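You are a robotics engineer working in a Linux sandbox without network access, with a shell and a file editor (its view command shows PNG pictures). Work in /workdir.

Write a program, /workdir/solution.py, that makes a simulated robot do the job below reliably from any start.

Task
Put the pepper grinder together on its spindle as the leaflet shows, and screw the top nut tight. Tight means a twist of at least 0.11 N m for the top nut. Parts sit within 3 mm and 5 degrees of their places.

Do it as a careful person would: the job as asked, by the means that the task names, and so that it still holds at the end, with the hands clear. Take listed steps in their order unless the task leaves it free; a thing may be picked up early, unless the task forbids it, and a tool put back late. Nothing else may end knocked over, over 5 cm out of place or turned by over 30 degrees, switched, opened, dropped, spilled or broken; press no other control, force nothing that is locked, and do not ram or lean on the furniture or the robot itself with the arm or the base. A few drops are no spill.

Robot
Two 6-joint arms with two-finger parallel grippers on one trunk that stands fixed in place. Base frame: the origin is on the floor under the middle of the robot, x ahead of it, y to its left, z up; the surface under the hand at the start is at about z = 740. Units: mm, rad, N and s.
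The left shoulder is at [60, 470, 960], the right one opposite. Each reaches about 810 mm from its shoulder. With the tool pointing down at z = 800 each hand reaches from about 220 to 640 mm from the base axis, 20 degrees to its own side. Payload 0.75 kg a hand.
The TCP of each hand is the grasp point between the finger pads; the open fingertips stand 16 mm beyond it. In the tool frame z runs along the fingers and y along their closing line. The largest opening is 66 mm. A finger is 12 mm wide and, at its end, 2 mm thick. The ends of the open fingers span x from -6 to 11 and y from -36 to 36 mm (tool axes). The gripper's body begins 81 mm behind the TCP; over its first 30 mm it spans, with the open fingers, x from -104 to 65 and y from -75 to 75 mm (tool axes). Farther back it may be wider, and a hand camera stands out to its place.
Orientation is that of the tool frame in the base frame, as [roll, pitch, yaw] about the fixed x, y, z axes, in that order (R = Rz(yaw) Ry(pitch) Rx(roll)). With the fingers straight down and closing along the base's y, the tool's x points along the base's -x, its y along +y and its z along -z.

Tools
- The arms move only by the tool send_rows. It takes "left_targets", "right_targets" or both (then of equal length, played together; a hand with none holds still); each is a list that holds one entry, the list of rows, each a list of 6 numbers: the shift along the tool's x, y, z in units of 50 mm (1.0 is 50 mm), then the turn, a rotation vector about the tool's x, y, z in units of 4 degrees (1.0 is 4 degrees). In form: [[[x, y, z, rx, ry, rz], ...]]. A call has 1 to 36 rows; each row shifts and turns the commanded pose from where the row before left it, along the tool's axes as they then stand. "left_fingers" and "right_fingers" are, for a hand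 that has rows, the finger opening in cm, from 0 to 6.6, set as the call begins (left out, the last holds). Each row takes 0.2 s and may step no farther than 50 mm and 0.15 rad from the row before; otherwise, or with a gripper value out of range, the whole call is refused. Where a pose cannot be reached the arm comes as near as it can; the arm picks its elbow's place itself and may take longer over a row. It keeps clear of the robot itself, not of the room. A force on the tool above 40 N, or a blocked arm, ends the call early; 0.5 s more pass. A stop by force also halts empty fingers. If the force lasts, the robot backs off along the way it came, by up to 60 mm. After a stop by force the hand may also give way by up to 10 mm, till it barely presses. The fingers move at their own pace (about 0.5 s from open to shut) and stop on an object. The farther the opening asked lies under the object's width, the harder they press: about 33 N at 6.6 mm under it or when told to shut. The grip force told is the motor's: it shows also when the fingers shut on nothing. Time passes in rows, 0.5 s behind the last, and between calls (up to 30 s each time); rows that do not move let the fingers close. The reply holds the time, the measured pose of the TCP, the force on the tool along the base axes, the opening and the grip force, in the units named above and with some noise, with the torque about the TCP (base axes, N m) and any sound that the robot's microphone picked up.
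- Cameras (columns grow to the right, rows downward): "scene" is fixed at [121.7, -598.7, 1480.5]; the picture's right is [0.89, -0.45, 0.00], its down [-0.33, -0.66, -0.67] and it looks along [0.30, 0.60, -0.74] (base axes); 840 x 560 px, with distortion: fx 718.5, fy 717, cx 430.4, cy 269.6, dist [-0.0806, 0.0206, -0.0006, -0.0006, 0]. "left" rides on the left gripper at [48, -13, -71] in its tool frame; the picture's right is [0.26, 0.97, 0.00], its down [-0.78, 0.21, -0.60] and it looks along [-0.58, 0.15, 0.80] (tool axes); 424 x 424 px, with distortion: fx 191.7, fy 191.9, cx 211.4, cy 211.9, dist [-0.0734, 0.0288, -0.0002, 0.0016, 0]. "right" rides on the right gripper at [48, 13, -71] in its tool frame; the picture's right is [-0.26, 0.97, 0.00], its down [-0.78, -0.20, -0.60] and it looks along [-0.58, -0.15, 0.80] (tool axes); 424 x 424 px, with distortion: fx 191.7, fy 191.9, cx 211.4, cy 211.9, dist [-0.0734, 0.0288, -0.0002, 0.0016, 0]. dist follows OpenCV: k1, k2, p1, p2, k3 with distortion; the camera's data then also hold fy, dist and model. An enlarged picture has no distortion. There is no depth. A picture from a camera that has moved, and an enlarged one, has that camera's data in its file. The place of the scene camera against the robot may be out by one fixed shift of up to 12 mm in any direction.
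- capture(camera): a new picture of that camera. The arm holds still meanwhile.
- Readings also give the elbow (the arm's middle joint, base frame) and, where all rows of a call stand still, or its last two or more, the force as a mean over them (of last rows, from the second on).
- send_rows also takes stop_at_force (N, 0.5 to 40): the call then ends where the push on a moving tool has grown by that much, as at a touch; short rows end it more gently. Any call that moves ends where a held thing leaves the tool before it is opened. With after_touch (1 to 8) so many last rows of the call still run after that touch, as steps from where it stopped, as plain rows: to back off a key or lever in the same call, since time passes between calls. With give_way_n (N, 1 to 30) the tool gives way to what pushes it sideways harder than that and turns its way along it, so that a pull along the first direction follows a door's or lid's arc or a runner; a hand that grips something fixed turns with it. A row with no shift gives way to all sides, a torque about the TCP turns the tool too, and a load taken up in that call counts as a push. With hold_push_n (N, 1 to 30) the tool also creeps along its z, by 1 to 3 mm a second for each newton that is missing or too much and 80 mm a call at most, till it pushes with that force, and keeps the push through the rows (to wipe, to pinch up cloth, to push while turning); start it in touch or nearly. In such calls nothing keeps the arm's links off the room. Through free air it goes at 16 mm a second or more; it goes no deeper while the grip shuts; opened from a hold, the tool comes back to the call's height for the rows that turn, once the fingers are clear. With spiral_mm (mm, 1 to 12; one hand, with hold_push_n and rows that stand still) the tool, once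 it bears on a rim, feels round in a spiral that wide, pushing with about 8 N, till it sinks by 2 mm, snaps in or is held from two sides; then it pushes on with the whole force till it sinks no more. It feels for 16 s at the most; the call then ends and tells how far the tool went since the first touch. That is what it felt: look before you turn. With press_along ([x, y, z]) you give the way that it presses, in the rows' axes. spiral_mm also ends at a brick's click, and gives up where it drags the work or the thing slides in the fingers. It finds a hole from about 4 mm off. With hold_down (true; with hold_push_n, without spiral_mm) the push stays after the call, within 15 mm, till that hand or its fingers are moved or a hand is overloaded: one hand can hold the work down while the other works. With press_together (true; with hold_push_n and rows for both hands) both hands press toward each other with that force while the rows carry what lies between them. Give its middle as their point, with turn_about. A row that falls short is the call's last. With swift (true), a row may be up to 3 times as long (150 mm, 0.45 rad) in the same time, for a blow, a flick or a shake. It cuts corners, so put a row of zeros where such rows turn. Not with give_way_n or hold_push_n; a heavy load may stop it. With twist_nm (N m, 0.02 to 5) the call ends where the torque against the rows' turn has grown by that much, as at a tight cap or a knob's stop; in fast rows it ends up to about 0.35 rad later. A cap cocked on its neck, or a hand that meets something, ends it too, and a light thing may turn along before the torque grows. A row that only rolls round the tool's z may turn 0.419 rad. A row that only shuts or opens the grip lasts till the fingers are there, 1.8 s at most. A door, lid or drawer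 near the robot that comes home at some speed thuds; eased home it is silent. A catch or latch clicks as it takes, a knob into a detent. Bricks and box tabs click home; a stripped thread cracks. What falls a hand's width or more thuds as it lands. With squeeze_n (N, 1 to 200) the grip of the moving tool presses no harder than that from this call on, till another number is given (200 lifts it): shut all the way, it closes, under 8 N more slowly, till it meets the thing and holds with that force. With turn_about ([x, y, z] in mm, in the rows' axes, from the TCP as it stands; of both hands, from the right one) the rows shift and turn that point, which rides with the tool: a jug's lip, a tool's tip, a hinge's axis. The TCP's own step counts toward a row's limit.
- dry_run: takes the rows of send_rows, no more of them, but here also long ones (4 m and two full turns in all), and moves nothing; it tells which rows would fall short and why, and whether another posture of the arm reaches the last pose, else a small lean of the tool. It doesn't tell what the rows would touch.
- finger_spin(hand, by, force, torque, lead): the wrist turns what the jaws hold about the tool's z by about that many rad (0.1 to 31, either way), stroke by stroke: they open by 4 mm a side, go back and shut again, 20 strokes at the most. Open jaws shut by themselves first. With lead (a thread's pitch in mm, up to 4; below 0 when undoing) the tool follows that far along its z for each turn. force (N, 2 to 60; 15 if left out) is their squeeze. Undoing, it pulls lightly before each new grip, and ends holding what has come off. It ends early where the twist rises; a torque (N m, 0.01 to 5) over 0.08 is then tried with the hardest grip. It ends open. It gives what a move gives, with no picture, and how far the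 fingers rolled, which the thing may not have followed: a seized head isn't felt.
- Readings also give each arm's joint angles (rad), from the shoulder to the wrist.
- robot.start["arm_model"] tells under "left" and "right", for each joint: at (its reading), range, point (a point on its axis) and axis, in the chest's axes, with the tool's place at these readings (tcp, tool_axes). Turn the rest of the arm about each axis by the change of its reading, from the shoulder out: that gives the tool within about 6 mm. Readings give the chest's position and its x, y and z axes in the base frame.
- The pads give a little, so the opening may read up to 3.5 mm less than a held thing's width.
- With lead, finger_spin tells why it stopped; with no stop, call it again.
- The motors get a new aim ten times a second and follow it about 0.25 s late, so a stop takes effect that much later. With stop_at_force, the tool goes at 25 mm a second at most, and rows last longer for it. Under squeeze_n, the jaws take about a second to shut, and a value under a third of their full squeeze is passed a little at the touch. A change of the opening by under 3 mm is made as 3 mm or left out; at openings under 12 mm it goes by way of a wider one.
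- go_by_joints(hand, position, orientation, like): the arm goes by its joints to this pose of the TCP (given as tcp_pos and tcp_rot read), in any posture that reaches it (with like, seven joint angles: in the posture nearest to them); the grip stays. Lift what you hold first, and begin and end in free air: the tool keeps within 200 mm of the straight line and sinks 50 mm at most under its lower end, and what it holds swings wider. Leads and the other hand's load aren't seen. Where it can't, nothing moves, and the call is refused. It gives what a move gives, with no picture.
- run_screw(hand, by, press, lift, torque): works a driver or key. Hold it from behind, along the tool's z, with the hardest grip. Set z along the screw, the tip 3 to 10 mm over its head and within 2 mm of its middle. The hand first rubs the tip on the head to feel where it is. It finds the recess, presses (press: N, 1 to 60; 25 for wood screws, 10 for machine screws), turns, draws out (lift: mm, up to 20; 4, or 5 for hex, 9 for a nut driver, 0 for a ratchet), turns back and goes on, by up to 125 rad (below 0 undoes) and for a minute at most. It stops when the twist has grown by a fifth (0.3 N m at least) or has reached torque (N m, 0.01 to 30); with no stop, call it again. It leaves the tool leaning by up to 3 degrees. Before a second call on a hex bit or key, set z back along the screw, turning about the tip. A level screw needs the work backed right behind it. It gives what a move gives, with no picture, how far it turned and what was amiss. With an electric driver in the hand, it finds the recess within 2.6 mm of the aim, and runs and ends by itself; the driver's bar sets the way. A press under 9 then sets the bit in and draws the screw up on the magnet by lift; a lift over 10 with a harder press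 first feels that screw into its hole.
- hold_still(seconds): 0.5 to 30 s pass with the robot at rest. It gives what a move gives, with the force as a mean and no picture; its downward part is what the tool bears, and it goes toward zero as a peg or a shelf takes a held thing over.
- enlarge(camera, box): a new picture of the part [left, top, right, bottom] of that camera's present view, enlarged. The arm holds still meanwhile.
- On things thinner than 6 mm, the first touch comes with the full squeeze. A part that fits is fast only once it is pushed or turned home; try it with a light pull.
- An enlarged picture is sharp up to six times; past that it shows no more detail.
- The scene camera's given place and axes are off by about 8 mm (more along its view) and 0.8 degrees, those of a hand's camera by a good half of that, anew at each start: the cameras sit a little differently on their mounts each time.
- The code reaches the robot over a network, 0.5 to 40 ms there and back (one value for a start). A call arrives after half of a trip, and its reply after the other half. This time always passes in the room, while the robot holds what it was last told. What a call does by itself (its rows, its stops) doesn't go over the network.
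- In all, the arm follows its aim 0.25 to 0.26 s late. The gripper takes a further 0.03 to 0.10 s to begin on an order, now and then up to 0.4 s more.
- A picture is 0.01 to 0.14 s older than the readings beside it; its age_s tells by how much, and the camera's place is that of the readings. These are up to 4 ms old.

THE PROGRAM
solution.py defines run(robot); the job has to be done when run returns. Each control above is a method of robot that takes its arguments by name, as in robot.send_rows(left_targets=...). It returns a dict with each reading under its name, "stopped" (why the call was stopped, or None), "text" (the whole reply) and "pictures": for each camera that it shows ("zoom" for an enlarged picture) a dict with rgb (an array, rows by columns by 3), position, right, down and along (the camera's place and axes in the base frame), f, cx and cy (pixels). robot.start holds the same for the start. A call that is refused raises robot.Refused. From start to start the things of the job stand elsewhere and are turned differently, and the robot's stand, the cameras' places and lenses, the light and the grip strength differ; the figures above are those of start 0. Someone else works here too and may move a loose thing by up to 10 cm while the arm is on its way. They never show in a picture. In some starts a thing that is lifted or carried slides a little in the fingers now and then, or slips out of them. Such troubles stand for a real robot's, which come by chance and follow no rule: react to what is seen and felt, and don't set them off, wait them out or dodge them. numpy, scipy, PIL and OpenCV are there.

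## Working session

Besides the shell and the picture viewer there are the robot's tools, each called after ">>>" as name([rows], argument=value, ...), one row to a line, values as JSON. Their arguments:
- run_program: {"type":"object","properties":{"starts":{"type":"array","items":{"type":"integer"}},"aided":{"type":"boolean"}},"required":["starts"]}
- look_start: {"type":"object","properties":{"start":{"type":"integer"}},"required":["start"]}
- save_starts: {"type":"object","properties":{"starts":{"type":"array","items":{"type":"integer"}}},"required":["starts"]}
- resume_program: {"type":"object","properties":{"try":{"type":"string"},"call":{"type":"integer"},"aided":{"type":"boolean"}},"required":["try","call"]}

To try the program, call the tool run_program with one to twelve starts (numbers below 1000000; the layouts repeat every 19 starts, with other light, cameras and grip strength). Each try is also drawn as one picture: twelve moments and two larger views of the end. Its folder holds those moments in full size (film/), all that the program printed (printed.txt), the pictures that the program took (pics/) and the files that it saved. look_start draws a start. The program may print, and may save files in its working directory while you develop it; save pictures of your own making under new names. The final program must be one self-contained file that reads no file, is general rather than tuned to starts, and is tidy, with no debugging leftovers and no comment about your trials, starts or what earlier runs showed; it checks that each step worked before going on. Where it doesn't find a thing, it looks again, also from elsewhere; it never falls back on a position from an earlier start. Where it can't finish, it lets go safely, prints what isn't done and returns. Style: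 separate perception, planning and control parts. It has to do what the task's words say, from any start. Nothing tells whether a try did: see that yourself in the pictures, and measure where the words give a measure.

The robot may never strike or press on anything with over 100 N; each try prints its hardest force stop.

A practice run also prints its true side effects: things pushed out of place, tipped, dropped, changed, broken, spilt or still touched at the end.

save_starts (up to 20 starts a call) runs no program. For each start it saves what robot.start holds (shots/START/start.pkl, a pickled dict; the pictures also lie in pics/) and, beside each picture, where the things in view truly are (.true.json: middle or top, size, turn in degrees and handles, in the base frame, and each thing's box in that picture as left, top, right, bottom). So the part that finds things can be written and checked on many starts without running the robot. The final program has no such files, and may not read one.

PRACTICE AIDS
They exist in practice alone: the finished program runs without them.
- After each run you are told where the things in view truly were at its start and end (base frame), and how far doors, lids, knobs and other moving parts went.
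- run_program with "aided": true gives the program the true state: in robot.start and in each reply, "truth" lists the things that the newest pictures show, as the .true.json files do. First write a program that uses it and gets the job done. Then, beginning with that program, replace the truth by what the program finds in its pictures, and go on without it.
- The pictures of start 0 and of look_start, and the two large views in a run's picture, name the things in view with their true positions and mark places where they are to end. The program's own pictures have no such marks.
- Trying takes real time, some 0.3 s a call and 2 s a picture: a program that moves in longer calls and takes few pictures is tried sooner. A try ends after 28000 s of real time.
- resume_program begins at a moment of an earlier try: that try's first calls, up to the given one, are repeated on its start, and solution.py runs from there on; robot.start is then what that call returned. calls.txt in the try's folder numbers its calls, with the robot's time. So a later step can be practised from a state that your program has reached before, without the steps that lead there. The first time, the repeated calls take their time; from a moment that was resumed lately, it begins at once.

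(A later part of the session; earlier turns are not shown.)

```bash
cd /workdir && cat src/e_plan.py
```

```text
# ======================================================================================
# Planning
# ======================================================================================

FULL_OPENING = 66.0
MAX_REACH = 598.0
TRUNK_FRONT, TRUNK_TOP, STAND_RADIUS = 176.0, 845.0, 110.0
ROLL_SPAN = 2.6
YAWS = np.radians(np.arange(-180, 180, 10))
TILTS = np.radians([0, 10, 20, 30, 35])
RIGHTING_TILTS = np.radians([-48, -42, -35, -20, 0, 20, 35, 42, 48])
LAID_LEAN = np.radians(85)

STEADY_TILT, STEADY_HEIGHT, STEADY_APPROACH = np.radians(75), 72.0, 65.0
STEADY_PAD = np.array([2.0, 0.0, 3.0])

Grasp = namedtuple("Grasp", "cost side tool")
# A spot for putting a part down. regrip_costs tell for each heading how hard it is to stand it up if it lies there.
Spot = namedtuple("Spot", "position cost regrip_costs")


def box_points(*spans, step=10.0):
    """Points on the faces of a box."""
    axes = [np.linspace(low, high, int(np.ceil(abs(high - low) / step)) + 1) for low, high in spans]
    points = np.stack(np.meshgrid(*axes), -1).reshape(-1, 3)
    return points[(points[..., None] == np.array(spans)).any((1, 2))]


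def body_points(side):
    """The hand without its fingers, in the tool frame: rail, camera, bracket and wrist."""
    camera = -13 * SIDES[side]
    return np.vstack([box_points((-36, 16), (-75, 75), (-108, -81)),
                      box_points((16, 66), (camera - 11, camera + 11), (-92, -68)),
                      box_points((-106, -25), (-32, 32), (-152, -106), step=14),
                      box_points((-35, 35), (-35, 35), (-230, -108), step=18)])


def finger_points(opening):
    slices = []
    for z in np.arange(18.5, -82, -10):
        grown = min((18.5 - z) / 70, 1)
        slices.append(box_points((-5 - 30 * grown, 9 + 15 * grown), (0, 3 + 27 * grown), (z, z)))
    finger = np.vstack(slices) + [0, opening / 2, 0]
    return np.vstack([finger, finger * [1, -1, 1]])


def open_width(name):
    """The finger opening with which a part is approached and let go."""
    return min(FULL_OPENING, grip_width(name) + 20)


def grip_width(name):
    solid = SOLIDS[name]
    return 2 * solid.r[np.abs(solid.z - PARTS[name].grip) < 30].max()


def pad_point(name):
    """Where a part is held, in the tool frame: mid-pad, but the nut on the wrist's axis."""
    return np.array([0.0 if name == "nut" else 2.0, 0.0, PARTS[name].pad])


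def grip_point(name, place):
    return transform(place, PARTS[name].grip * UP)


def grip_poses(name, place, rotations):
    """The tool's poses, so turned, that have the part between the pads and the fingertips no lower than it."""
    tools = pose(rotations, grip_point(name, place) - rotations @ pad_point(name))
    fingertips = (tools[..., 2, :3] @ FINGER_OUTLINE[1:3].T).min(-1) + tools[..., 2, 3]
    lowest = transform(place, SOLIDS[name].shell())[:, 2].min()
    return shifted(tools, np.maximum(lowest + 0.5 - fingertips, 0)[..., None] * UP)


def planned_hold(name, tilt):
    """A part's pose in the tool frame when the hand takes it with this tilt."""
    return inverse(grip_poses(name, np.eye(4), hand_turn(0, tilt)))


def holding_pose(hold, rotation, place):
    """The tool's pose, turned about like this, that holds the part at this place."""
    rotation = turn_onto(rotation @ hold[:3, 2], place[:3, 2]) @ rotation
    return pose(rotation, place[:3, 3] - rotation @ hold[:3, 3])


def upright_pose(hold, rotation, bottom):
    return holding_pose(hold, rotation, pose(position=bottom))


def all_yaws(tool, spot):
    """A pose that is meant for the table's origin, brought to this spot and turned about it by each yaw."""
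    return shifted(pose(turn(YAWS[:, None] * UP)) @ tool, spot - TABLE_Z * UP)


def resting_poses(name, hold, spot, lean=0.0):
    """The tool's poses, one for each yaw, that hold the part with this lean on the level of the spot."""
    tilt = np.arctan2(-hold[0, 2], -hold[2, 2])
    lean = np.copysign(lean, tilt)
    return all_yaws(holding_pose(hold, hand_turn(0, tilt - lean), resting(SOLIDS[name], lean)), spot)


def safe_lean(name):
    """A lean from which a part that is let go drops onto its bottom and stays there."""
    solid = SOLIDS[name]
    return 0.6 * np.arctan2(solid.r[1], solid.height / 2)


def end_for_end(name, place):
    return place @ pose(turn([0, np.pi, 0]), SOLIDS[name].height * UP)


def cheapest(grasps):
    return min(grasps, key=lambda grasp: grasp.cost)


def hover_height(name):
    """How far over its grip the hand looks at a part."""
    return 40.0 if name == "foot" else max(40.0, SOLIDS[name].height - PARTS[name].grip + 35)


def steady_poses(foot, rotations):
    """The tool's poses, so turned, that have the waist of the fitted barrel between the pads."""
    return pose(rotations, transform(foot, STEADY_HEIGHT * UP) - rotations @ STEADY_PAD)


def backed_off(tools):
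    return shifted(tools, -STEADY_APPROACH * tools[..., :3, 2])


def hardship(strain, room):
    """The cost of working with this strain and this much room; it rises steeply at the limits."""
    return strain ** 2 + 40 * np.maximum(strain - 0.85, 0) + 3 * np.maximum(1 - room / 28, 0) ** 2 + np.maximum(10 - room, 0)


class Planner:
    """Chooses arms, grips, spots and routes that can be reached and keep clear of things."""

    def __init__(self, world):
        self.world, self.models = world, world.calibration.models
        self.bodies = {side: body_points(side) for side in SIDES}
        self.shunned = {side: [] for side in SIDES}

    def shun(self, side, tool):
        """Prefer other poses from now on to those like this one, at which something went wrong."""
        self.shunned[side].append(tool)

    def strain(self, side, tools, easy_twist=1.0):
        """How hard these poses are for the arm: 0 is easy, above 1 is not to be tried."""
        model = self.models[side]
        kinematics, angles = model.kinematics, model.motor_angles(tools)
        reach = np.linalg.norm(kinematics.wrist(tools) - kinematics.shoulder, axis=-1)
        spare = np.minimum(angles - kinematics.limits[:, 0], kinematics.limits[:, 1] - angles).min(-1)
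        return np.max([(reach - MAX_REACH) / 50 + 1, (0.35 - spare) / 0.25, (0.6 - angles[..., 4]) / 0.35,
                       (np.abs(angles[..., 3]) - easy_twist) / 0.6, 0 * reach], 0)

    def posts(self, bodies):
        """Upright cylinders (x, y, radius, top) round these (solid, place)."""
        posts = []
        for solid, place in bodies:
            for piece in (BARE_FOOT, SPINDLE_END) if solid is SOLIDS["foot"] else (solid,):
                shell = transform(place, piece.shell(count=8))
                middle = (shell.min(0) + shell.max(0))[:2] / 2
                posts.append((*middle, np.linalg.norm(shell[:, :2] - middle, axis=1).max(), shell[:, 2].max()))
        return posts

    def room_to_trunk(self, side, tools, points):
        """How far the hand is, by the robot's own reckoning, from the trunk and the shoulders' stands."""
        model = self.models[side]
        commands = shifted(model.kinematics.tool(model.motor_angles(tools)), -model.reading_offset)
        x, y, z = np.moveaxis(points @ commands[:, :3, :3].transpose(0, 2, 1) + commands[:, None, :3, 3], -1, 0)
        shoulder = np.abs(model.kinematics.shoulder)
        stands = np.hypot(x - shoulder[0], np.abs(y) - shoulder[1]) - STAND_RADIUS
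        return np.minimum(np.maximum(x - TRUNK_FRONT, z - TRUNK_TOP), np.maximum(stands, z - shoulder[2])).min(1)

    def clearance(self, side, tools, opening, posts, load=np.zeros((0, 3))):
        """The least room that the hand, its load and the forearm have at each of these poses."""
        kinematics = self.models[side].kinematics
        own = np.vstack([self.bodies[side], load, finger_points(opening)])
        points = own @ tools[:, :3, :3].transpose(0, 2, 1) + tools[:, None, :3, 3]
        elbows, wrists = kinematics.links(kinematics.angles(tools))[0], kinematics.wrist(tools)
        forearm = wrists[:, None] + np.linspace(0, 1, 12)[:, None] * (elbows - wrists)[:, None]
        room = points[:, :len(self.bodies[side]) + len(load), 2].min(1) - TABLE_Z
        room = np.minimum(room, self.room_to_trunk(side, tools, own[::3]))
        for cloud, thickness in ((points, 0), (forearm, 40)):
            x, y, z = np.moveaxis(cloud, -1, 0).astype(np.float32)
            recess = np.maximum(np.minimum(0.3 * (z - TABLE_Z), 0.7 * (LEAFLET_TOP - z)), 0)
            gaps = np.maximum(self.world.wall + recess - x, z - LEAFLET_TOP)
            for post_x, post_y, radius, top in posts:
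                gaps = np.minimum(gaps, np.maximum(np.hypot(x - post_x, y - post_y) - radius, z - top))
            room = np.minimum(room, gaps.min(1) - thickness)
        return room

    def costs(self, side, tools, rises, opening, posts):
        """The cost of working at each pose and at these heights over it; infinite where that is not possible."""
        strain = np.max([self.strain(side, shifted(tools, rise * UP)) for rise in rises], 0)
        costs, able = np.full(len(tools), np.inf), strain <= 1
        strain = strain + 0.1 * np.abs(self.models[side].motor_angles(tools)[:, 5])
        if able.any():
            room = self.clearance(side, shifted(tools[able], min(rises) * UP), opening, posts)
            costs[able] = np.where(room > 7, strain[able] ** 2 + 3 * np.clip(1 - room / 28, 0, 1) ** 2, np.inf)
        for tool in self.shunned[side]:
            near = np.linalg.norm(tools[:, :3, 3] - tool[:3, 3], axis=1) < 90
            costs += 2 * (near & (np.linalg.norm(tools[:, :3, :3] - tool[:3, :3], axis=(1, 2)) < 0.55))
        return costs

    def best(self, side, tools, rises, name, bodies):
        costs = self.costs(side, tools, rises, open_width(name), self.posts(bodies))
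        return Grasp(costs.min(), side, tools[costs.argmin()])

    def on_table(self, side, name, hold, place, bodies):
        """The best pose of the hand that holds a part, so held, upright at this place."""
        return self.best(side, resting_poses(name, hold, place[:3, 3]), (0, hover_height(name)), name, bodies)

    def on_spindle(self, side, name, hold, foot, bodies):
        """The best pose of the hand that holds a part, so held, on the spindle's tip."""
        low = self.stop_height(side, name, hold) - SPINDLE_TOP
        tools = resting_poses(name, hold, foot[:3, 3] + SPINDLE_TOP * UP)
        return self.best(side, tools, (low, low / 2, 20), name, bodies)

    def stop_height(self, side, name, hold):
        """How high a part's bottom is over the table when the hand can follow it no farther down the spindle."""
        body = transform(inverse(hold), self.bodies[side])
        overhead = body[np.hypot(body[:, 0], body[:, 1]) < 13, 2].min(initial=np.inf)
        return max(PARTS[name].seat + 2.0, SPINDLE_TOP + 6 - overhead)

    def fitting(self, name, place, foot, bodies):
        """The best grasp of a part at this place with which it can go onto the spindle."""
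        grasps = []
        for side, tilt in itertools.product(SIDES, TILTS[:1] if name == "nut" else TILTS):
            hold = planned_hold(name, tilt)
            grasp = self.on_table(side, name, hold, place, bodies + [(SOLIDS["foot"], foot)])
            onward = self.on_spindle(side, name, hold, foot, bodies).cost if np.isfinite(grasp.cost) else 0
            grasps.append(grasp._replace(cost=grasp.cost + onward + abs(np.degrees(tilt) - PARTS[name].tilt) / 30))
        return cheapest(grasps)

    def carrying(self, name, spot):
        """The best grasp of a part with which it can be stood on this spot."""
        grasps, bodies = [], self.world.bodies(name)
        for side, tilt in itertools.product(SIDES, TILTS):
            hold = planned_hold(name, tilt)
            grasp = self.on_table(side, name, hold, self.world.places[name], bodies)
            onward = self.on_table(side, name, hold, spot, bodies).cost if np.isfinite(grasp.cost) else 0
            grasps.append(grasp._replace(cost=grasp.cost + onward))
        return cheapest(grasps)

    def steadying(self, side, foot):
        """The best grasp of the fitted barrel from the hand's own side."""
        tools = steady_poses(foot, hand_turn(-SIDES[side] * np.radians(np.arange(70, 140, 5)), STEADY_TILT))
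        costs = np.max([hardship(self.strain(side, each, 1.8), self.clearance(side, each, FULL_OPENING, []))
                        for each in (tools, backed_off(tools))], 0)
        return Grasp(costs.min(), side, tools[costs.argmin()])

    def turning(self, side, foot):
        """The grasp of the nut on the spindle at the start of a stroke."""
        waist = np.arctan2(*(foot[:3, 3] - self.models[side].kinematics.shoulder)[1::-1])
        rotations = hand_turn(waist + ROLL_SPAN * np.linspace(1, -1, 9), 0)
        tools = grip_poses("nut", shifted(foot, PARTS["nut"].seat * UP), rotations)
        strain = self.strain(side, shifted(tools, hover_height("nut") * UP))
        return Grasp(hardship(strain, self.clearance(side, tools, open_width("nut"), [])).max(), side, tools[0])

    def tightening(self, foot):
        """The best grasps of the nut by one hand and of the barrel by the other."""
        pairs = [(self.turning(side, foot), self.steadying(other, foot)) for side, other in itertools.permutations(SIDES)]
        return min(pairs, key=lambda pair: pair[0].cost + pair[1].cost)

    def room_at(self, name, spots):
        """How far the part would be from the nearest other thing at each of these spots."""
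        gaps = [np.linalg.norm(spots - post[:2], axis=1) - post[2] for post in self.posts(self.world.bodies(name))]
        return np.min(gaps + [self.world.wall - spots[:, 0]], 0) - SOLIDS[name].radius

    def free_spots(self, name, count):
        """Roomy spots among the parts, near the middle between the arms, the best first."""
        radius = SOLIDS[name].radius
        (near, right), (far, left) = self.world.area + [[radius], [-radius]]
        spots = np.stack(np.meshgrid(np.arange(near, far, 8), np.arange(right, left, 8)), -1).reshape(-1, 2)
        room = self.room_at(name, spots)
        merit = np.minimum(room, 50) - 0.3 * np.maximum(spots[:, 0] - 320, 0) - 0.2 * np.abs(spots[:, 1])
        merit[room < 12] = -np.inf
        chosen = []
        while len(chosen) < count and np.isfinite(merit.max(initial=-np.inf)):
            chosen.append(spots[merit.argmax()])
            merit[np.linalg.norm(spots - chosen[-1], axis=1) < 35] = -np.inf
        return [standing(spot) for spot in chosen]

    def job_cost(self, foot):
        """The cost of the rest of the job with the foot at this place; a part that needs a new grip counts high."""
        total = 2 * sum(grasp.cost for grasp in self.tightening(foot))
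        names = [name for name in PARTS if name in self.world.places and name != "foot"]
        for index, name in enumerate(names):
            bodies = self.world.bodies("foot", *self.world.stack, *names[:index + 1])
            cost = self.fitting(name, self.world.places[name], foot, bodies).cost
            if np.isinf(cost):
                hold = planned_hold(name, np.radians(PARTS[name].tilt))
                cost = 5 + min(100, *(self.on_spindle(side, name, hold, foot, bodies).cost for side in SIDES))
            total += cost
        return total

    def work_spot(self):
        """Where to move the foot and with which grasp; None if it stands well enough."""
        best, move = self.job_cost(self.world.places["foot"]) - 4, None
        for spot in self.free_spots("foot", 8):
            grasp = self.carrying("foot", spot)
            if grasp.cost < best:
                cost = grasp.cost + self.job_cost(spot)
                if cost < best:
                    best, move = cost, (spot, grasp)
        return move

    def next_grasp(self, name, place):
        """The best grasp of a part at this place with which it can be fitted now."""
        world = self.world
        return self.fitting(name, place, world.places["foot"], world.bodies(name, "foot", *world.stack))

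    def relay(self, name):
        """A spot from which the part can be fitted, and the grasp that takes it there."""
        options = [(spot, self.carrying(name, spot)) for spot in self.free_spots(name, 14)]
        costs = [grasp.cost + self.next_grasp(name, spot).cost for spot, grasp in options]
        if not np.isfinite(costs).any():
            raise Failure(f"no hand can bring the {PARTS[name].title} to the spindle")
        return options[np.argmin(costs)]

    def resting_spots(self, name, home):
        """Spots for a part, with costs that are low near its home and where it is good to go on from."""
        places = self.free_spots(name, 14) + [standing(home)] * bool(self.room_at(name, home[None]) > 5)
        can_plan, posts = name != "foot" and "foot" in self.world.places, self.posts(self.world.bodies(name))
        slants = grip_poses(name, resting(SOLIDS[name], np.pi / 2), hand_turn([0, np.pi], np.radians([-35, 35])))
        spots = []
        for place in places:
            cost = off_axis(place, standing(home)) / 100 + (can_plan and min(self.next_grasp(name, place).cost, 5))
            regrips = [self.costs(side, all_yaws(tool, place[:3, 3]), (0, 40), open_width(name), posts)
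                       for side in SIDES for tool in slants]
            spots.append(Spot(place[:3, 3], cost, np.min(regrips, 0).clip(max=10)))
        return spots

    def putting_down(self, side, name, hold, spots):
        """The best pose in which to let go of a part, so held, on one of the spots.

        It is stood up if the hand can lean that far; else it is laid down so that the next grip can stand it up.
        """
        posts, grasps = self.posts(self.world.bodies(name)), [Grasp(np.inf, side, None)]
        for (lean, extra), spot in itertools.product(((0.0, 0), (safe_lean(name), 2), (LAID_LEAN, 15)), spots):
            overhang = np.sin(lean) * SOLIDS[name].height / 2
            if cheapest(grasps).cost > spot.cost + extra and self.room_at(name, spot.position[None, :2]) > overhang:
                tools = resting_poses(name, hold, spot.position, lean)
                costs = self.costs(side, tools, (0, hover_height(name)), open_width(name), posts)
                costs += spot.cost + extra + 4 * max(tools[0, 2, 2] + 0.65, 0)
                if lean == LAID_LEAN:
                    headings = [heading_of(tool @ hold) for tool in tools]
                    costs += np.interp(headings, YAWS, spot.regrip_costs, period=2 * np.pi)
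                grasps.append(Grasp(costs.min(), side, tools[costs.argmin()]))
        return cheapest(grasps)

    def righting(self, name):
        """The best grasp of a fallen part for putting it down again, and its place as that grasp takes it."""
        found, bodies = self.world.places[name], self.world.bodies(name)
        spots, options = self.resting_spots(name, found[:2, 3]), []
        places = [found, end_for_end(name, found)] if name in REVERSIBLE else [found]
        yaw_sets = heading_of(found) + np.array([[0], [np.pi]]) if lying(found) else [YAWS]
        for side, place, yaws, tilt in itertools.product(SIDES, places, yaw_sets, RIGHTING_TILTS):
            tools = grip_poses(name, place, hand_turn(yaws, tilt))
            grasp = self.best(side, tools, (0, hover_height(name)), name, bodies)
            if np.isfinite(grasp.cost):
                onward = self.putting_down(side, name, inverse(grasp.tool) @ place, spots)
                options.append((grasp.cost + onward.cost, grasp, place))
        cost, grasp, place = min(options, key=lambda option: option[0], default=(np.inf, None, None))
        if np.isinf(cost):
            raise Failure(f"the {PARTS[name].title} has fallen where no hand can take it")
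        return grasp, place

    def lookouts(self, side, spot):
        """Poses, high over everything, from which the hand's camera sees this spot and what is round it."""
        yaws = np.radians(np.arange(-180, 180, 20))
        tools = pose(hand_turn(yaws, np.radians(15)), np.c_[spot - 60 * np.c_[np.cos(yaws), np.sin(yaws)], 0 * yaws + 960])
        costs, chosen = self.costs(side, tools, (0,), FULL_OPENING, []), []
        while np.isfinite(costs.min()) and len(chosen) < 3:
            chosen.append(tools[costs.argmin()])
            costs[np.cos(yaws - yaws[costs.argmin()]) > 0.6] = np.inf
        return chosen

    def tip_looks(self, side, name, hold, tool):
        """Two poses near this one, in which the held part is on the tip, from which the camera sees the tip past it."""
        model, solid = self.models[side], SOLIDS[name]
        tip = transform(tool, hold[:3, 3])
        end = tip + np.array([(x, y, z) for x in (-5, 5) for y in (-5, 5) for z in (4, -15)])
        sideways, fingers = tool[:3, 1], finger_shadow(model.mount, grip_width(name), 0.04)
        shifts = np.array([up * UP + across * sideways + out * np.cross(sideways, UP) for up in (22, 30, 40, 55)
                           for across in (-40, -25, -12, 0, 12, 25, 40) for out in (-40, -20, 0, 15, 30, 45)])
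        tools = shifted(tool, shifts)
        able = self.clearance(side, tools, grip_width(name), self.posts(self.world.bodies())) > 10
        for index in np.flatnonzero(able):
            camera, part = tools[index] @ model.mount, inverse(tools[index] @ hold)
            seen = transform(inverse(camera), end)
            able[index] = not (fingers(seen).any() or (np.abs(seen[:, :2]) > 1.05 * seen[:, 2:]).any()
                               or solid.hides(transform(part, end), transform(part, camera[:3, 3])).any())
        if not able.any():
            raise Setback("the spindle's tip cannot be seen past it")
        tools = tools[able]
        costs = np.linalg.norm(shifts[able], axis=1) / 500 + 2 * np.maximum(self.strain(side, tools) - 1, 0)
        sights = unit((tools @ model.mount)[:, :3, 3] - tip)
        merit = np.minimum(angle_between(sights[:, None], sights), 0.45) - 1.2 * costs - costs[:, None]
        return tools[list(np.unravel_index(merit.argmax(), merit.shape))]

    def heading(self, side, tool):
        """The hand's yaw, counted the way round that the wrist can turn."""
        waist = self.models[side].kinematics.angles(tool)[0]
        return waist + (np.arctan2(-tool[0, 1], tool[1, 1]) - waist + np.pi) % (2 * np.pi) - np.pi

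    def leg(self, side, start, end, step):
        """Poses about step apart from start to end, drawn in where they lie beyond the arm's reach."""
        kinematics = self.models[side].kinematics
        swing = self.heading(side, end) - self.heading(side, start)
        turning = abs(swing) + angle_between(start[:3, 2], turn(-swing * UP) @ end[:3, 2])
        count = int(np.ceil(max(np.linalg.norm(end[:3, 3] - start[:3, 3]) / step, turning / 0.12, 1e-3)))
        shares = np.arange(1, count + 1) / count
        tools = between(start, pose(turn(-swing * UP) @ end[:3, :3], end[:3, 3]), shares)
        tools[:, :3, :3] = turn(shares[:, None] * swing * UP) @ tools[:, :3, :3]
        out = kinematics.wrist(tools) - kinematics.shoulder
        level = np.linalg.norm(out[:, :2], axis=1)
        excess = np.maximum(level - np.sqrt(MAX_REACH ** 2 - out[:, 2] ** 2), 0)
        return shifted(tools, -excess[:, None] * unit(out * [1, 1, 0]))

    def swing(self, side, start, end):
        """Poses on the way on which all joints turn evenly from start to end."""
        kinematics = self.models[side].kinematics
        first, last = kinematics.angles(start), kinematics.angles(end)
        return kinematics.tool(np.linspace(first, last, int(np.abs(last - first).max() / 0.08) + 2)[1:])

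    def route(self, side, start, goal, opening, step, load=np.zeros((0, 3))):
        """The lowest way from start to goal that keeps clear, or else the clearest one."""
        posts, options = self.posts(self.world.bodies()), []
        ends = self.clearance(side, np.array([start, goal]), opening, posts, load).min()
        for back, height in itertools.product((0, 70), (0, 810, 870, 910, 950, 1000, 1060)):
            rise, fall = (shifted(end, max(height - end[2, 3], 0) * UP) for end in (start, goal))
            across = self.leg(side, rise, fall, 10)
            stations = [start, rise, shifted(across[len(across) // 2], [-back, 0, 0]), fall, goal]
            tools = np.vstack([self.leg(side, a, b, step) for a, b in zip(stations, stations[1:])
                               if not np.allclose(a, b)] or [goal[None]])
            room = min(self.clearance(side, tools, opening, posts, load).min(), 25, ends)
            options.append((room - 10 * max(self.strain(side, tools).max() - 1.4, 0), tools))
            if options[-1][0] >= min(25, ends) - 1:
                break
        room, tools = max(options, key=lambda option: option[0])
        if room < min(3, ends - 5):
            self.shun(side, goal)
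            raise Setback(f"the {side} hand has no clear way")
        return tools
```

```bash
cd /workdir && cat src/f_arm.py; cat dev/dbg.py dev/x_drop.py
```

```text
# ======================================================================================
# Control
# ======================================================================================

ROW_SHIFT, ROW_TURN, MAX_ROWS = 50.0, np.radians(4), 36
MAX_TRIM = 0.07
TOUCH, BLOCKED = 9.0, 16.0


class Arm:
    """Moves one hand to true poses, making up for the joints' offsets, sag and friction."""

    def __init__(self, robot, side, model):
        self.robot, self.side, self.model = robot, side, model
        self.read(robot.start)
        self.take_stand()
        self.part, self.hold = None, None

    def read(self, reply):
        self.reply = reply
        self.reading = shifted(reported_pose(reply, self.side), self.model.reading_offset)
        self.angles = self.model.kinematics.angles(self.reading)
        self.opening = reply[self.side + "_opening"]
        self.push = reply[self.side + "_contact_force"][2]
        self.twist = -self.reading[:3, 2] @ reply[self.side + "_torque"]

    @property
    def tool(self):
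        """Where the hand is."""
        return self.model.tool(self.angles)

    @property
    def aim(self):
        """Where the hand was last sent."""
        return self.model.tool(self.model.kinematics.angles(self.command) - self.trim)

    @property
    def load(self):
        """Points round what the hand holds, in the tool frame."""
        return transform(self.hold, SOLIDS[self.part].shell()) if self.part else np.zeros((0, 3))

    @property
    def bottom(self):
        """Where the middle of the held part's bottom is."""
        return transform(self.tool, self.hold[:3, 3])

    def view(self):
        view = View(self.robot, self.side, self.model, self.opening)
        self.angles = view.angles
        return view

    def follow(self, tools, width=None, **options):
        """Pass through these poses, one to a row. False if the robot stopped on the way."""
        commands = [self.command]
        for command in self.model.kinematics.tool(self.model.motor_angles(np.array(tools)) + self.trim):
            step = inverse(commands[-1]) @ command
            count = int(max(np.linalg.norm(step[:3, 3]) / 48, np.linalg.norm(turn_vector(step[:3, :3])) / 0.145)) + 1
            commands.extend(between(commands[-1], command, np.arange(1, count + 1) / count))
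        return self.send(inverse(np.array(commands[:-1])) @ np.array(commands[1:]), width, **options)

    def send(self, steps, width=None, **options):
        """Make these steps, each in the tool's axes. False if the robot stopped on the way."""
        shifts, turns = steps[:, :3, 3], turn_vector(steps[:, :3, :3])
        rows = np.c_[shifts / ROW_SHIFT, turns / ROW_TURN].tolist()
        if width is not None:
            options[self.side + "_fingers"] = width / 10
        for first in range(0, len(rows), MAX_ROWS):
            self.read(self.robot.send_rows(**{self.side + "_targets": [rows[first:first + MAX_ROWS]]}, **options))
            fell_short = "out of reach" in self.reply["text"]
            if fell_short:
                self.stay()
            if fell_short or self.reply["stopped"]:
                self.take_stand()
                return False
        for step in pose(turn(turns), shifts):
            self.command = self.command @ step
        return True

    def take_stand(self):
        """Go on from where the hand stands, after the robot has changed its command by itself."""
        self.command, self.trim = self.reading, np.zeros(6)

    def stay(self):
        """Bring the robot's command back to where the hand is, after rows that it could not follow."""
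        position, orientation, like = (self.reply[self.side + key] for key in ("_tcp_pos", "_tcp_rot", "_joint angles"))
        with contextlib.suppress(self.robot.Refused):
            self.robot.go_by_joints(hand=self.side, position=position, orientation=orientation, like=like)

    @property
    def roll(self):
        """The angle to which the last joint was last sent."""
        return self.model.kinematics.angles(self.command)[5]

    def roll_to(self, angle, step, **options):
        """Turn the last joint alone."""
        swing = angle - self.roll
        count = int(abs(swing) / step) + 1
        return self.send(pose(turn(np.full((count, 1), swing / count) * UP)), **options)

    def bear_down(self, force):
        down = -self.reading[2, :3]
        self.send(pose(position=np.zeros((8, 3))), hold_push_n=force, press_along=down.tolist())

    def ease_off(self):
        """Take back a push until only the joints' friction is left of it."""
        self.take_stand()
        for _ in range(12):
            if self.push < 4:
                break
            self.straight(shifted(self.aim, np.clip(self.push / 4, 1.5, 5) * UP), 2)
        self.take_stand()

    def travel(self, tools, width=None):
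        """Follow a route and come to rest gently."""
        before = tools[-2] if len(tools) > 1 else self.aim
        self.trim = np.zeros(6)
        return self.follow([*tools[:-1], *between(before, tools[-1], [0.6, 0.9, 1.0])], width)

    def straight(self, goal, step, **options):
        start = self.aim
        count = int(np.linalg.norm(goal[:3, 3] - start[:3, 3]) / step) + 1
        return self.follow(between(start, goal, np.arange(1, count + 1) / count), **options)

    def fingers(self, width, **options):
        self.follow([self.aim] * 2, width, **options)

    def correct(self, gain):
        """Learn from how far the hand has come to rest off its aim."""
        self.trim = np.clip(self.trim + gain * (self.model.motor_angles(self.aim) - self.angles), -MAX_TRIM, MAX_TRIM)

    def settle(self, goal, point, rise, tolerance, tries=8):
        """Come down on the goal until this point of the tool frame is there, each time making up for the last miss.

        Small corrections would stick in the joints' friction; a fresh approach repeats well.
        """
        for attempt in range(tries):
            if not self.follow([shifted(goal, share * rise * UP) for share in (1, 1, 0.6, 0.25, 0)]):
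                return False
            if self.push > BLOCKED:
                return False
            miss = transform(self.tool, point) - transform(goal, point)
            if np.hypot(*miss[:2]) < tolerance * (1 + attempt / tries) and abs(miss[2]) < 1.0 + attempt / tries:
                return True
            self.correct(1.0 if attempt == 0 else 0.6)
        return np.hypot(*miss[:2]) < 3 * tolerance


# ---- development only
import pickle, time, sys, traceback
np.set_printoptions(precision=2, suppress=True, linewidth=220)
LOG = []; FITS = []; TAG = ['']; OUT = open('out.txt', 'w'); TRUTH = {}; NCALL = [0]; KEEP = True
_N={'pepper grinder foot':'foot','cone burr':'cone','ring burr':'ring','spindle bush':'bush','pepper grinder barrel':'barrel','spindle guide':'guide','pepper grinder head':'head','brass collar':'collar','top nut':'nut'}
def say(*a): print(NCALL[0], *a, file=OUT, flush=True)
class Tap:
    def __init__(s, robot):
        s._r = robot; s.start = robot.start; s.Refused = robot.Refused
    def __getattr__(s, name):
        f = getattr(s._r, name)
        def call(**kw):
            r = f(**kw); NCALL[0] += 1
            TRUTH.update({_N[t['name']]: t for t in r.get('truth', []) or [] if t['name'] in _N})
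            o = dict(r)
            o['pictures'] = {c: {k: (cv2.imencode('.png', v)[1] if k == 'rgb' else v) for k, v in p.items()} for c, p in r.get('pictures', {}).items()}
            LOG.append(dict(name=name, kw=kw, r=o, tag=TAG[-1]))
            for k in r:
                if 'out of reach' in k: say('   SHORT', r[k])
            if r.get('stopped'): say('   STOPPED', name, r['stopped'])
            for l in r['text'].split('\n'):
                if 'sound' in l or 'heard' in l: say('   ', l)
            return r
        return call
def tru(n):
    t = TRUTH.get(n); return t and (t['centre'], t['tilt'])
def wrap(cls, name, after=None, tag=True):
    f = getattr(cls, name)
    def g(self, *a, **k):
        if tag: TAG.append(name)
        try: r = f(self, *a, **k)
        finally:
            if tag: TAG.pop()
        if after: after(self, r, *a, **k)
        return r
    setattr(cls, name, g)
def sname(so): return next((n for n, s in [*SOLIDS.items(), ('base', BARE_FOOT), ('tip', SPINDLE_END), ('all', GRINDER)] if s is so), '?')
def deg(a): return np.degrees(a)
def _loc(v, f, so, place, reach, others=(), **k):
    c = UP * (167 if so is SPINDLE_END else so.height / 2)
    say('    locate', TAG[-1], sname(so), '%.2f' % f.score, transform(f.place, c), 'd', transform(f.place, c) - transform(place, c), 'tilt %.1f' % deg(angle_between(f.place[:3, 2], place[:3, 2])))
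    FITS.append(dict(call=len(LOG), n=NCALL[0], tag=TAG[-1], name=sname(so), score=f.score, guess=inverse(v.camera) @ place, fit=inverse(v.camera) @ f.place, camera=v.camera, mount=v.model.mount, opening=v.opening, others=[(sname(s), inverse(v.camera) @ p) for s, p in others]))
wrap(View, 'locate', _loc, False)
def _fol(a, r, tools, *x, **k):
    say('      %s %s rows %d' % (a.side[0], TAG[-1], len(tools)), a.tool[:3, 3], 'miss', a.tool[:3, 3] - tools[-1][:3, 3], deg(turn_vector(a.tool[:3, :3] @ tools[-1][:3, :3].T)).round(1), 'F', np.array(a.reply[a.side + '_contact_force']).round(), 'op', a.opening)
wrap(Arm, 'follow', _fol, False)
wrap(Arm, 'settle')
def _rl(a, r, *x, **k):
    say('    ROLL' if len(x) > 1 else '    BEAR', x, k, 'q5 %.2f' % a.angles[5], a.tool[:3, 3], 'F', a.reply[a.side + '_contact_force'], 'T', a.reply[a.side + '_torque'], 'op', a.opening, a.reply[a.side + '_finger_force'])
wrap(Arm, 'roll_to', _rl); wrap(Arm, 'bear_down', _rl); wrap(Arm, 'ease_off')
wrap(Job, 'sight_grinder', lambda j, r, *a: say('      true', *[(n, *[int(c) for c in TRUTH[n]['centre']], int(TRUTH[n]['yaw']), TRUTH[n]['tilt']) for n in ('foot', 'nut') if n in TRUTH]), False)
def _surv(j, r):
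    say('survey', {n: p[:2, 3].round() for n, p in j.world.places.items()}, 'wall', j.world.wall)
    for s, m in j.world.calibration.models.items(): say(s, deg(m.errors[:6]), m.errors[6:9])
wrap(Job, 'survey', _surv)
wrap(Job, 'pick', lambda j, r, n, g: say('PICKED', n, g.side, 'tilt %.0f yaw %.0f' % (deg(np.arccos(-g.tool[2, 2])), deg(np.arctan2(-g.tool[0, 1], g.tool[1, 1]))), 'grip at', transform(r.hold, PARTS[n].grip * UP), 'axis', r.hold[:3, 2], tru(n)))
wrap(Job, 'measure_hold', lambda j, r, a, v: say('    hold', transform(a.hold, PARTS[a.part].grip * UP), deg(np.arctan2(a.hold[:2, 2], -a.hold[2, 2]))))
wrap(Job, 'sight_tip', lambda j, r, *a: say('  TIP', r, tru('foot')))
wrap(Job, 'enter', lambda j, r, a, *x: say('  ENTER', a.part, r))
wrap(View, 'locate_threaded', lambda v, r, n, seat, o: say('SEAT', n, '%.2f' % r.score, r.place[:3, 3] - seat[:3, 3], tru(n), tru('foot')))
wrap(Job, 'lower', lambda j, r, a, ro, h, *x: say('  LOWER', a.part, r, '%.1f' % (a.bottom[2] - TABLE_Z - h)))
for n in ('pass_ring', 'set_down', 'look_at', 'go', 'let_go', 'take', 'steady', 'withdraw'): wrap(Job, n)
wrap(Job, 'find', lambda j, r, n: say('FOUND', n, j.world.places.get(n, np.eye(4))[:3, 2:].T.ravel(), tru(n)))
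def desc(t): return 'tilt %.0f yaw %.0f at %s' % (deg(np.arctan2(t[2, 0], -t[2, 2])) * -1, deg(np.arctan2(-t[0, 1], t[1, 1])), t[:3, 3].round())
wrap(World, 'candidates', lambda w, r, v, n: say('  CAND', n, *['%.2f %s lean %.0f head %.0f;' % (f.score, transform(f.place, shape(n).middle).round(), deg(np.arccos(np.clip(f.place[2, 2], -1, 1))), deg(heading_of(f.place))) for f in r], tru(n)), False)
wrap(Job, 'sight_ring', lambda j, r, *a: say('  RINGSHIFT', j.world.ring_shift), False)
wrap(Planner, 'righting', lambda p, r, n: say('RIGHTING', n, r[0].side, desc(r[0].tool), '%.1f' % r[0].cost), False)
_sd = Job.set_down
def set_down(j, a, tool): say('SETDOWN', a.part, a.side, desc(tool), 'lean %.0f' % deg(np.arccos(np.clip((tool @ a.hold)[2, 2], -1, 1)))); return _sd(j, a, tool)
Job.set_down = set_down
wrap(Job, 'sight_nut', lambda j, r, *a: say('  GAP %.1f' % r[1], 'rel', 'nut' in TRUTH and 'foot' in TRUTH and (TRUTH['nut']['yaw'] - TRUTH['foot']['yaw']) % 360))
wrap(Job, 'stroke', lambda j, r, a, *x: say('  STROKE', x, r))
wrap(Job, 'tighten')
def snap(j, what):
    w = j.world; c = w.calibration
    pickle.dump(dict(what=what, models={s: (m.errors, m.seen_tcp) for s, m in c.models.items()}, cal=(c.marks, [tuple(x) for x in c.sightings]),
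        world={k: v for k, v in vars(w).items() if k != 'calibration'},
        arms={s: {k: v for k, v in vars(a).items() if k not in ('robot', 'model', 'reply')} for s, a in j.arms.items()},
        job={k: v for k, v in vars(j).items() if k not in ('robot', 'world', 'planner', 'arms', 'working')}, working=j.working and j.working.side), open('snap_%d.pkl' % NCALL[0], 'wb'))
    say('SNAP', what[0])
def restore(robot, run, call):
    D = pickle.load(open('/workdir/runs/%s/log.pkl' % run, 'rb')); S = pickle.load(open('/workdir/runs/%s/snap_%d.pkl' % (run, call), 'rb'))
    robot.start = D['start']; j = Job(robot); c = j.world.calibration; NCALL[0] = call
    for s, m in c.models.items(): m.errors, m.seen_tcp = S['models'][s]
    c.marks, c.sightings = S['cal'][0], [Sighting(*x) for x in S['cal'][1]]
    vars(j.world).update(S['world']); vars(j).update(S['job']); j.working = j.arms.get(S['working'])
    for s, a in j.arms.items(): vars(a).update(S['arms'][s])
    return j, S['what']
def before(name, what):
    f = getattr(Job, name)
    def g(j, *a): snap(j, what(j)); return f(j, *a)
    setattr(Job, name, g)
before('recover', lambda j: (j.world.next_part() if j.foot_placed else 'foot',))
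_run = run
def run(robot):
    robot = Tap(robot); _print = print
    globals()['print'] = lambda *a, **k: _print(*a, **k) if 'file' in k else (say('PRINT', *a), _print(*a))
    try: globals().get('experiment', _run)(robot)
    except Exception: say(traceback.format_exc()); _print(traceback.format_exc()[-300:])
    finally: import resource; say('CPU', time.process_time(), 'MB', resource.getrusage(resource.RUSAGE_SELF).ru_maxrss // 1024); pickle.dump(dict(start=robot.start, log=LOG, fits=FITS), open('log.pkl', 'wb'))


def experiment(robot):
    j = Job(robot); j.survey(); w = j.world; rng = np.random.default_rng(int(abs(robot.start['left_tcp_pos'][0]) * 10))
    for name in ['barrel', 'head', 'guide', 'ring', 'cone', 'bush', 'nut', 'collar', 'foot']:
        for attempt in range(3):
            try:
                for n in w.missing():
                    if n == name: j.find(n)
                lean = min(PARTS[name].lean, 30)
                g = cheapest([j.planner.on_table(s, name, planned_hold(name, np.radians(t)), w.places[name], w.bodies(name)) for s in SIDES for t in (lean, 0, 10)])
                if np.isinf(g.cost): say('SKIP', name); break
                arm = j.pick(name, g)
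                h = rng.choice([90, 140, 190]) * (0.6 if name == 'foot' else 1)
                goal = shifted(arm.aim, (h - 40) * UP)
                arm.follow(between(arm.aim, goal, np.linspace(0, 1, 6)[1:]))
                spot = arm.bottom.copy()
                arm.follow(between(arm.aim, shifted(goal, [-20, -60 * np.sign(spot[1]), 0]), np.linspace(0, 1, 4)[1:]), open_width(name)); arm.part = None
                robot.hold_still(seconds=2); TRUTH.pop(name, None)
                j.rise()
                for k, tool in enumerate(j.planner.lookouts(arm.side, spot[:2])):
                    j.go(arm, tool, FULL_OPENING); arm.view()
                    if name in TRUTH: break
                if name not in TRUTH: robot.capture(camera='scene')
                t = TRUTH.get(name)
                say('DROPPED', name, 'from', spot.round(), 'h', round(spot[2] - 740), 'to', t and (t['centre'], t['tilt'], t['yaw']), 'went', t and round(np.linalg.norm(np.array(t['centre'][:2]) - spot[:2])))
                if t and t['centre'][2] > 730:
                    w.places[name] = standing(t['centre'])
                    TAG.append('fallen ' + name)
                    for tool in j.planner.lookouts(arm.side, np.array(t['centre'][:2]))[:2]:
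                        j.go(arm, tool, FULL_OPENING); v = arm.view(); r = np.hypot(SOLIDS[name].radius, SOLIDS[name].height / 2)
                        v.zoom(transform(inverse(v.camera), np.array(t['centre']) + r * np.vstack([np.eye(3), -np.eye(3)])))
                    TAG.pop()
                break
            except (Setback, Failure) as e:
                say('SETBACK', e)
                for a in j.arms.values():
                    if a.part: a.fingers(66); a.part = None
                j.rise()
    j.finish()
```

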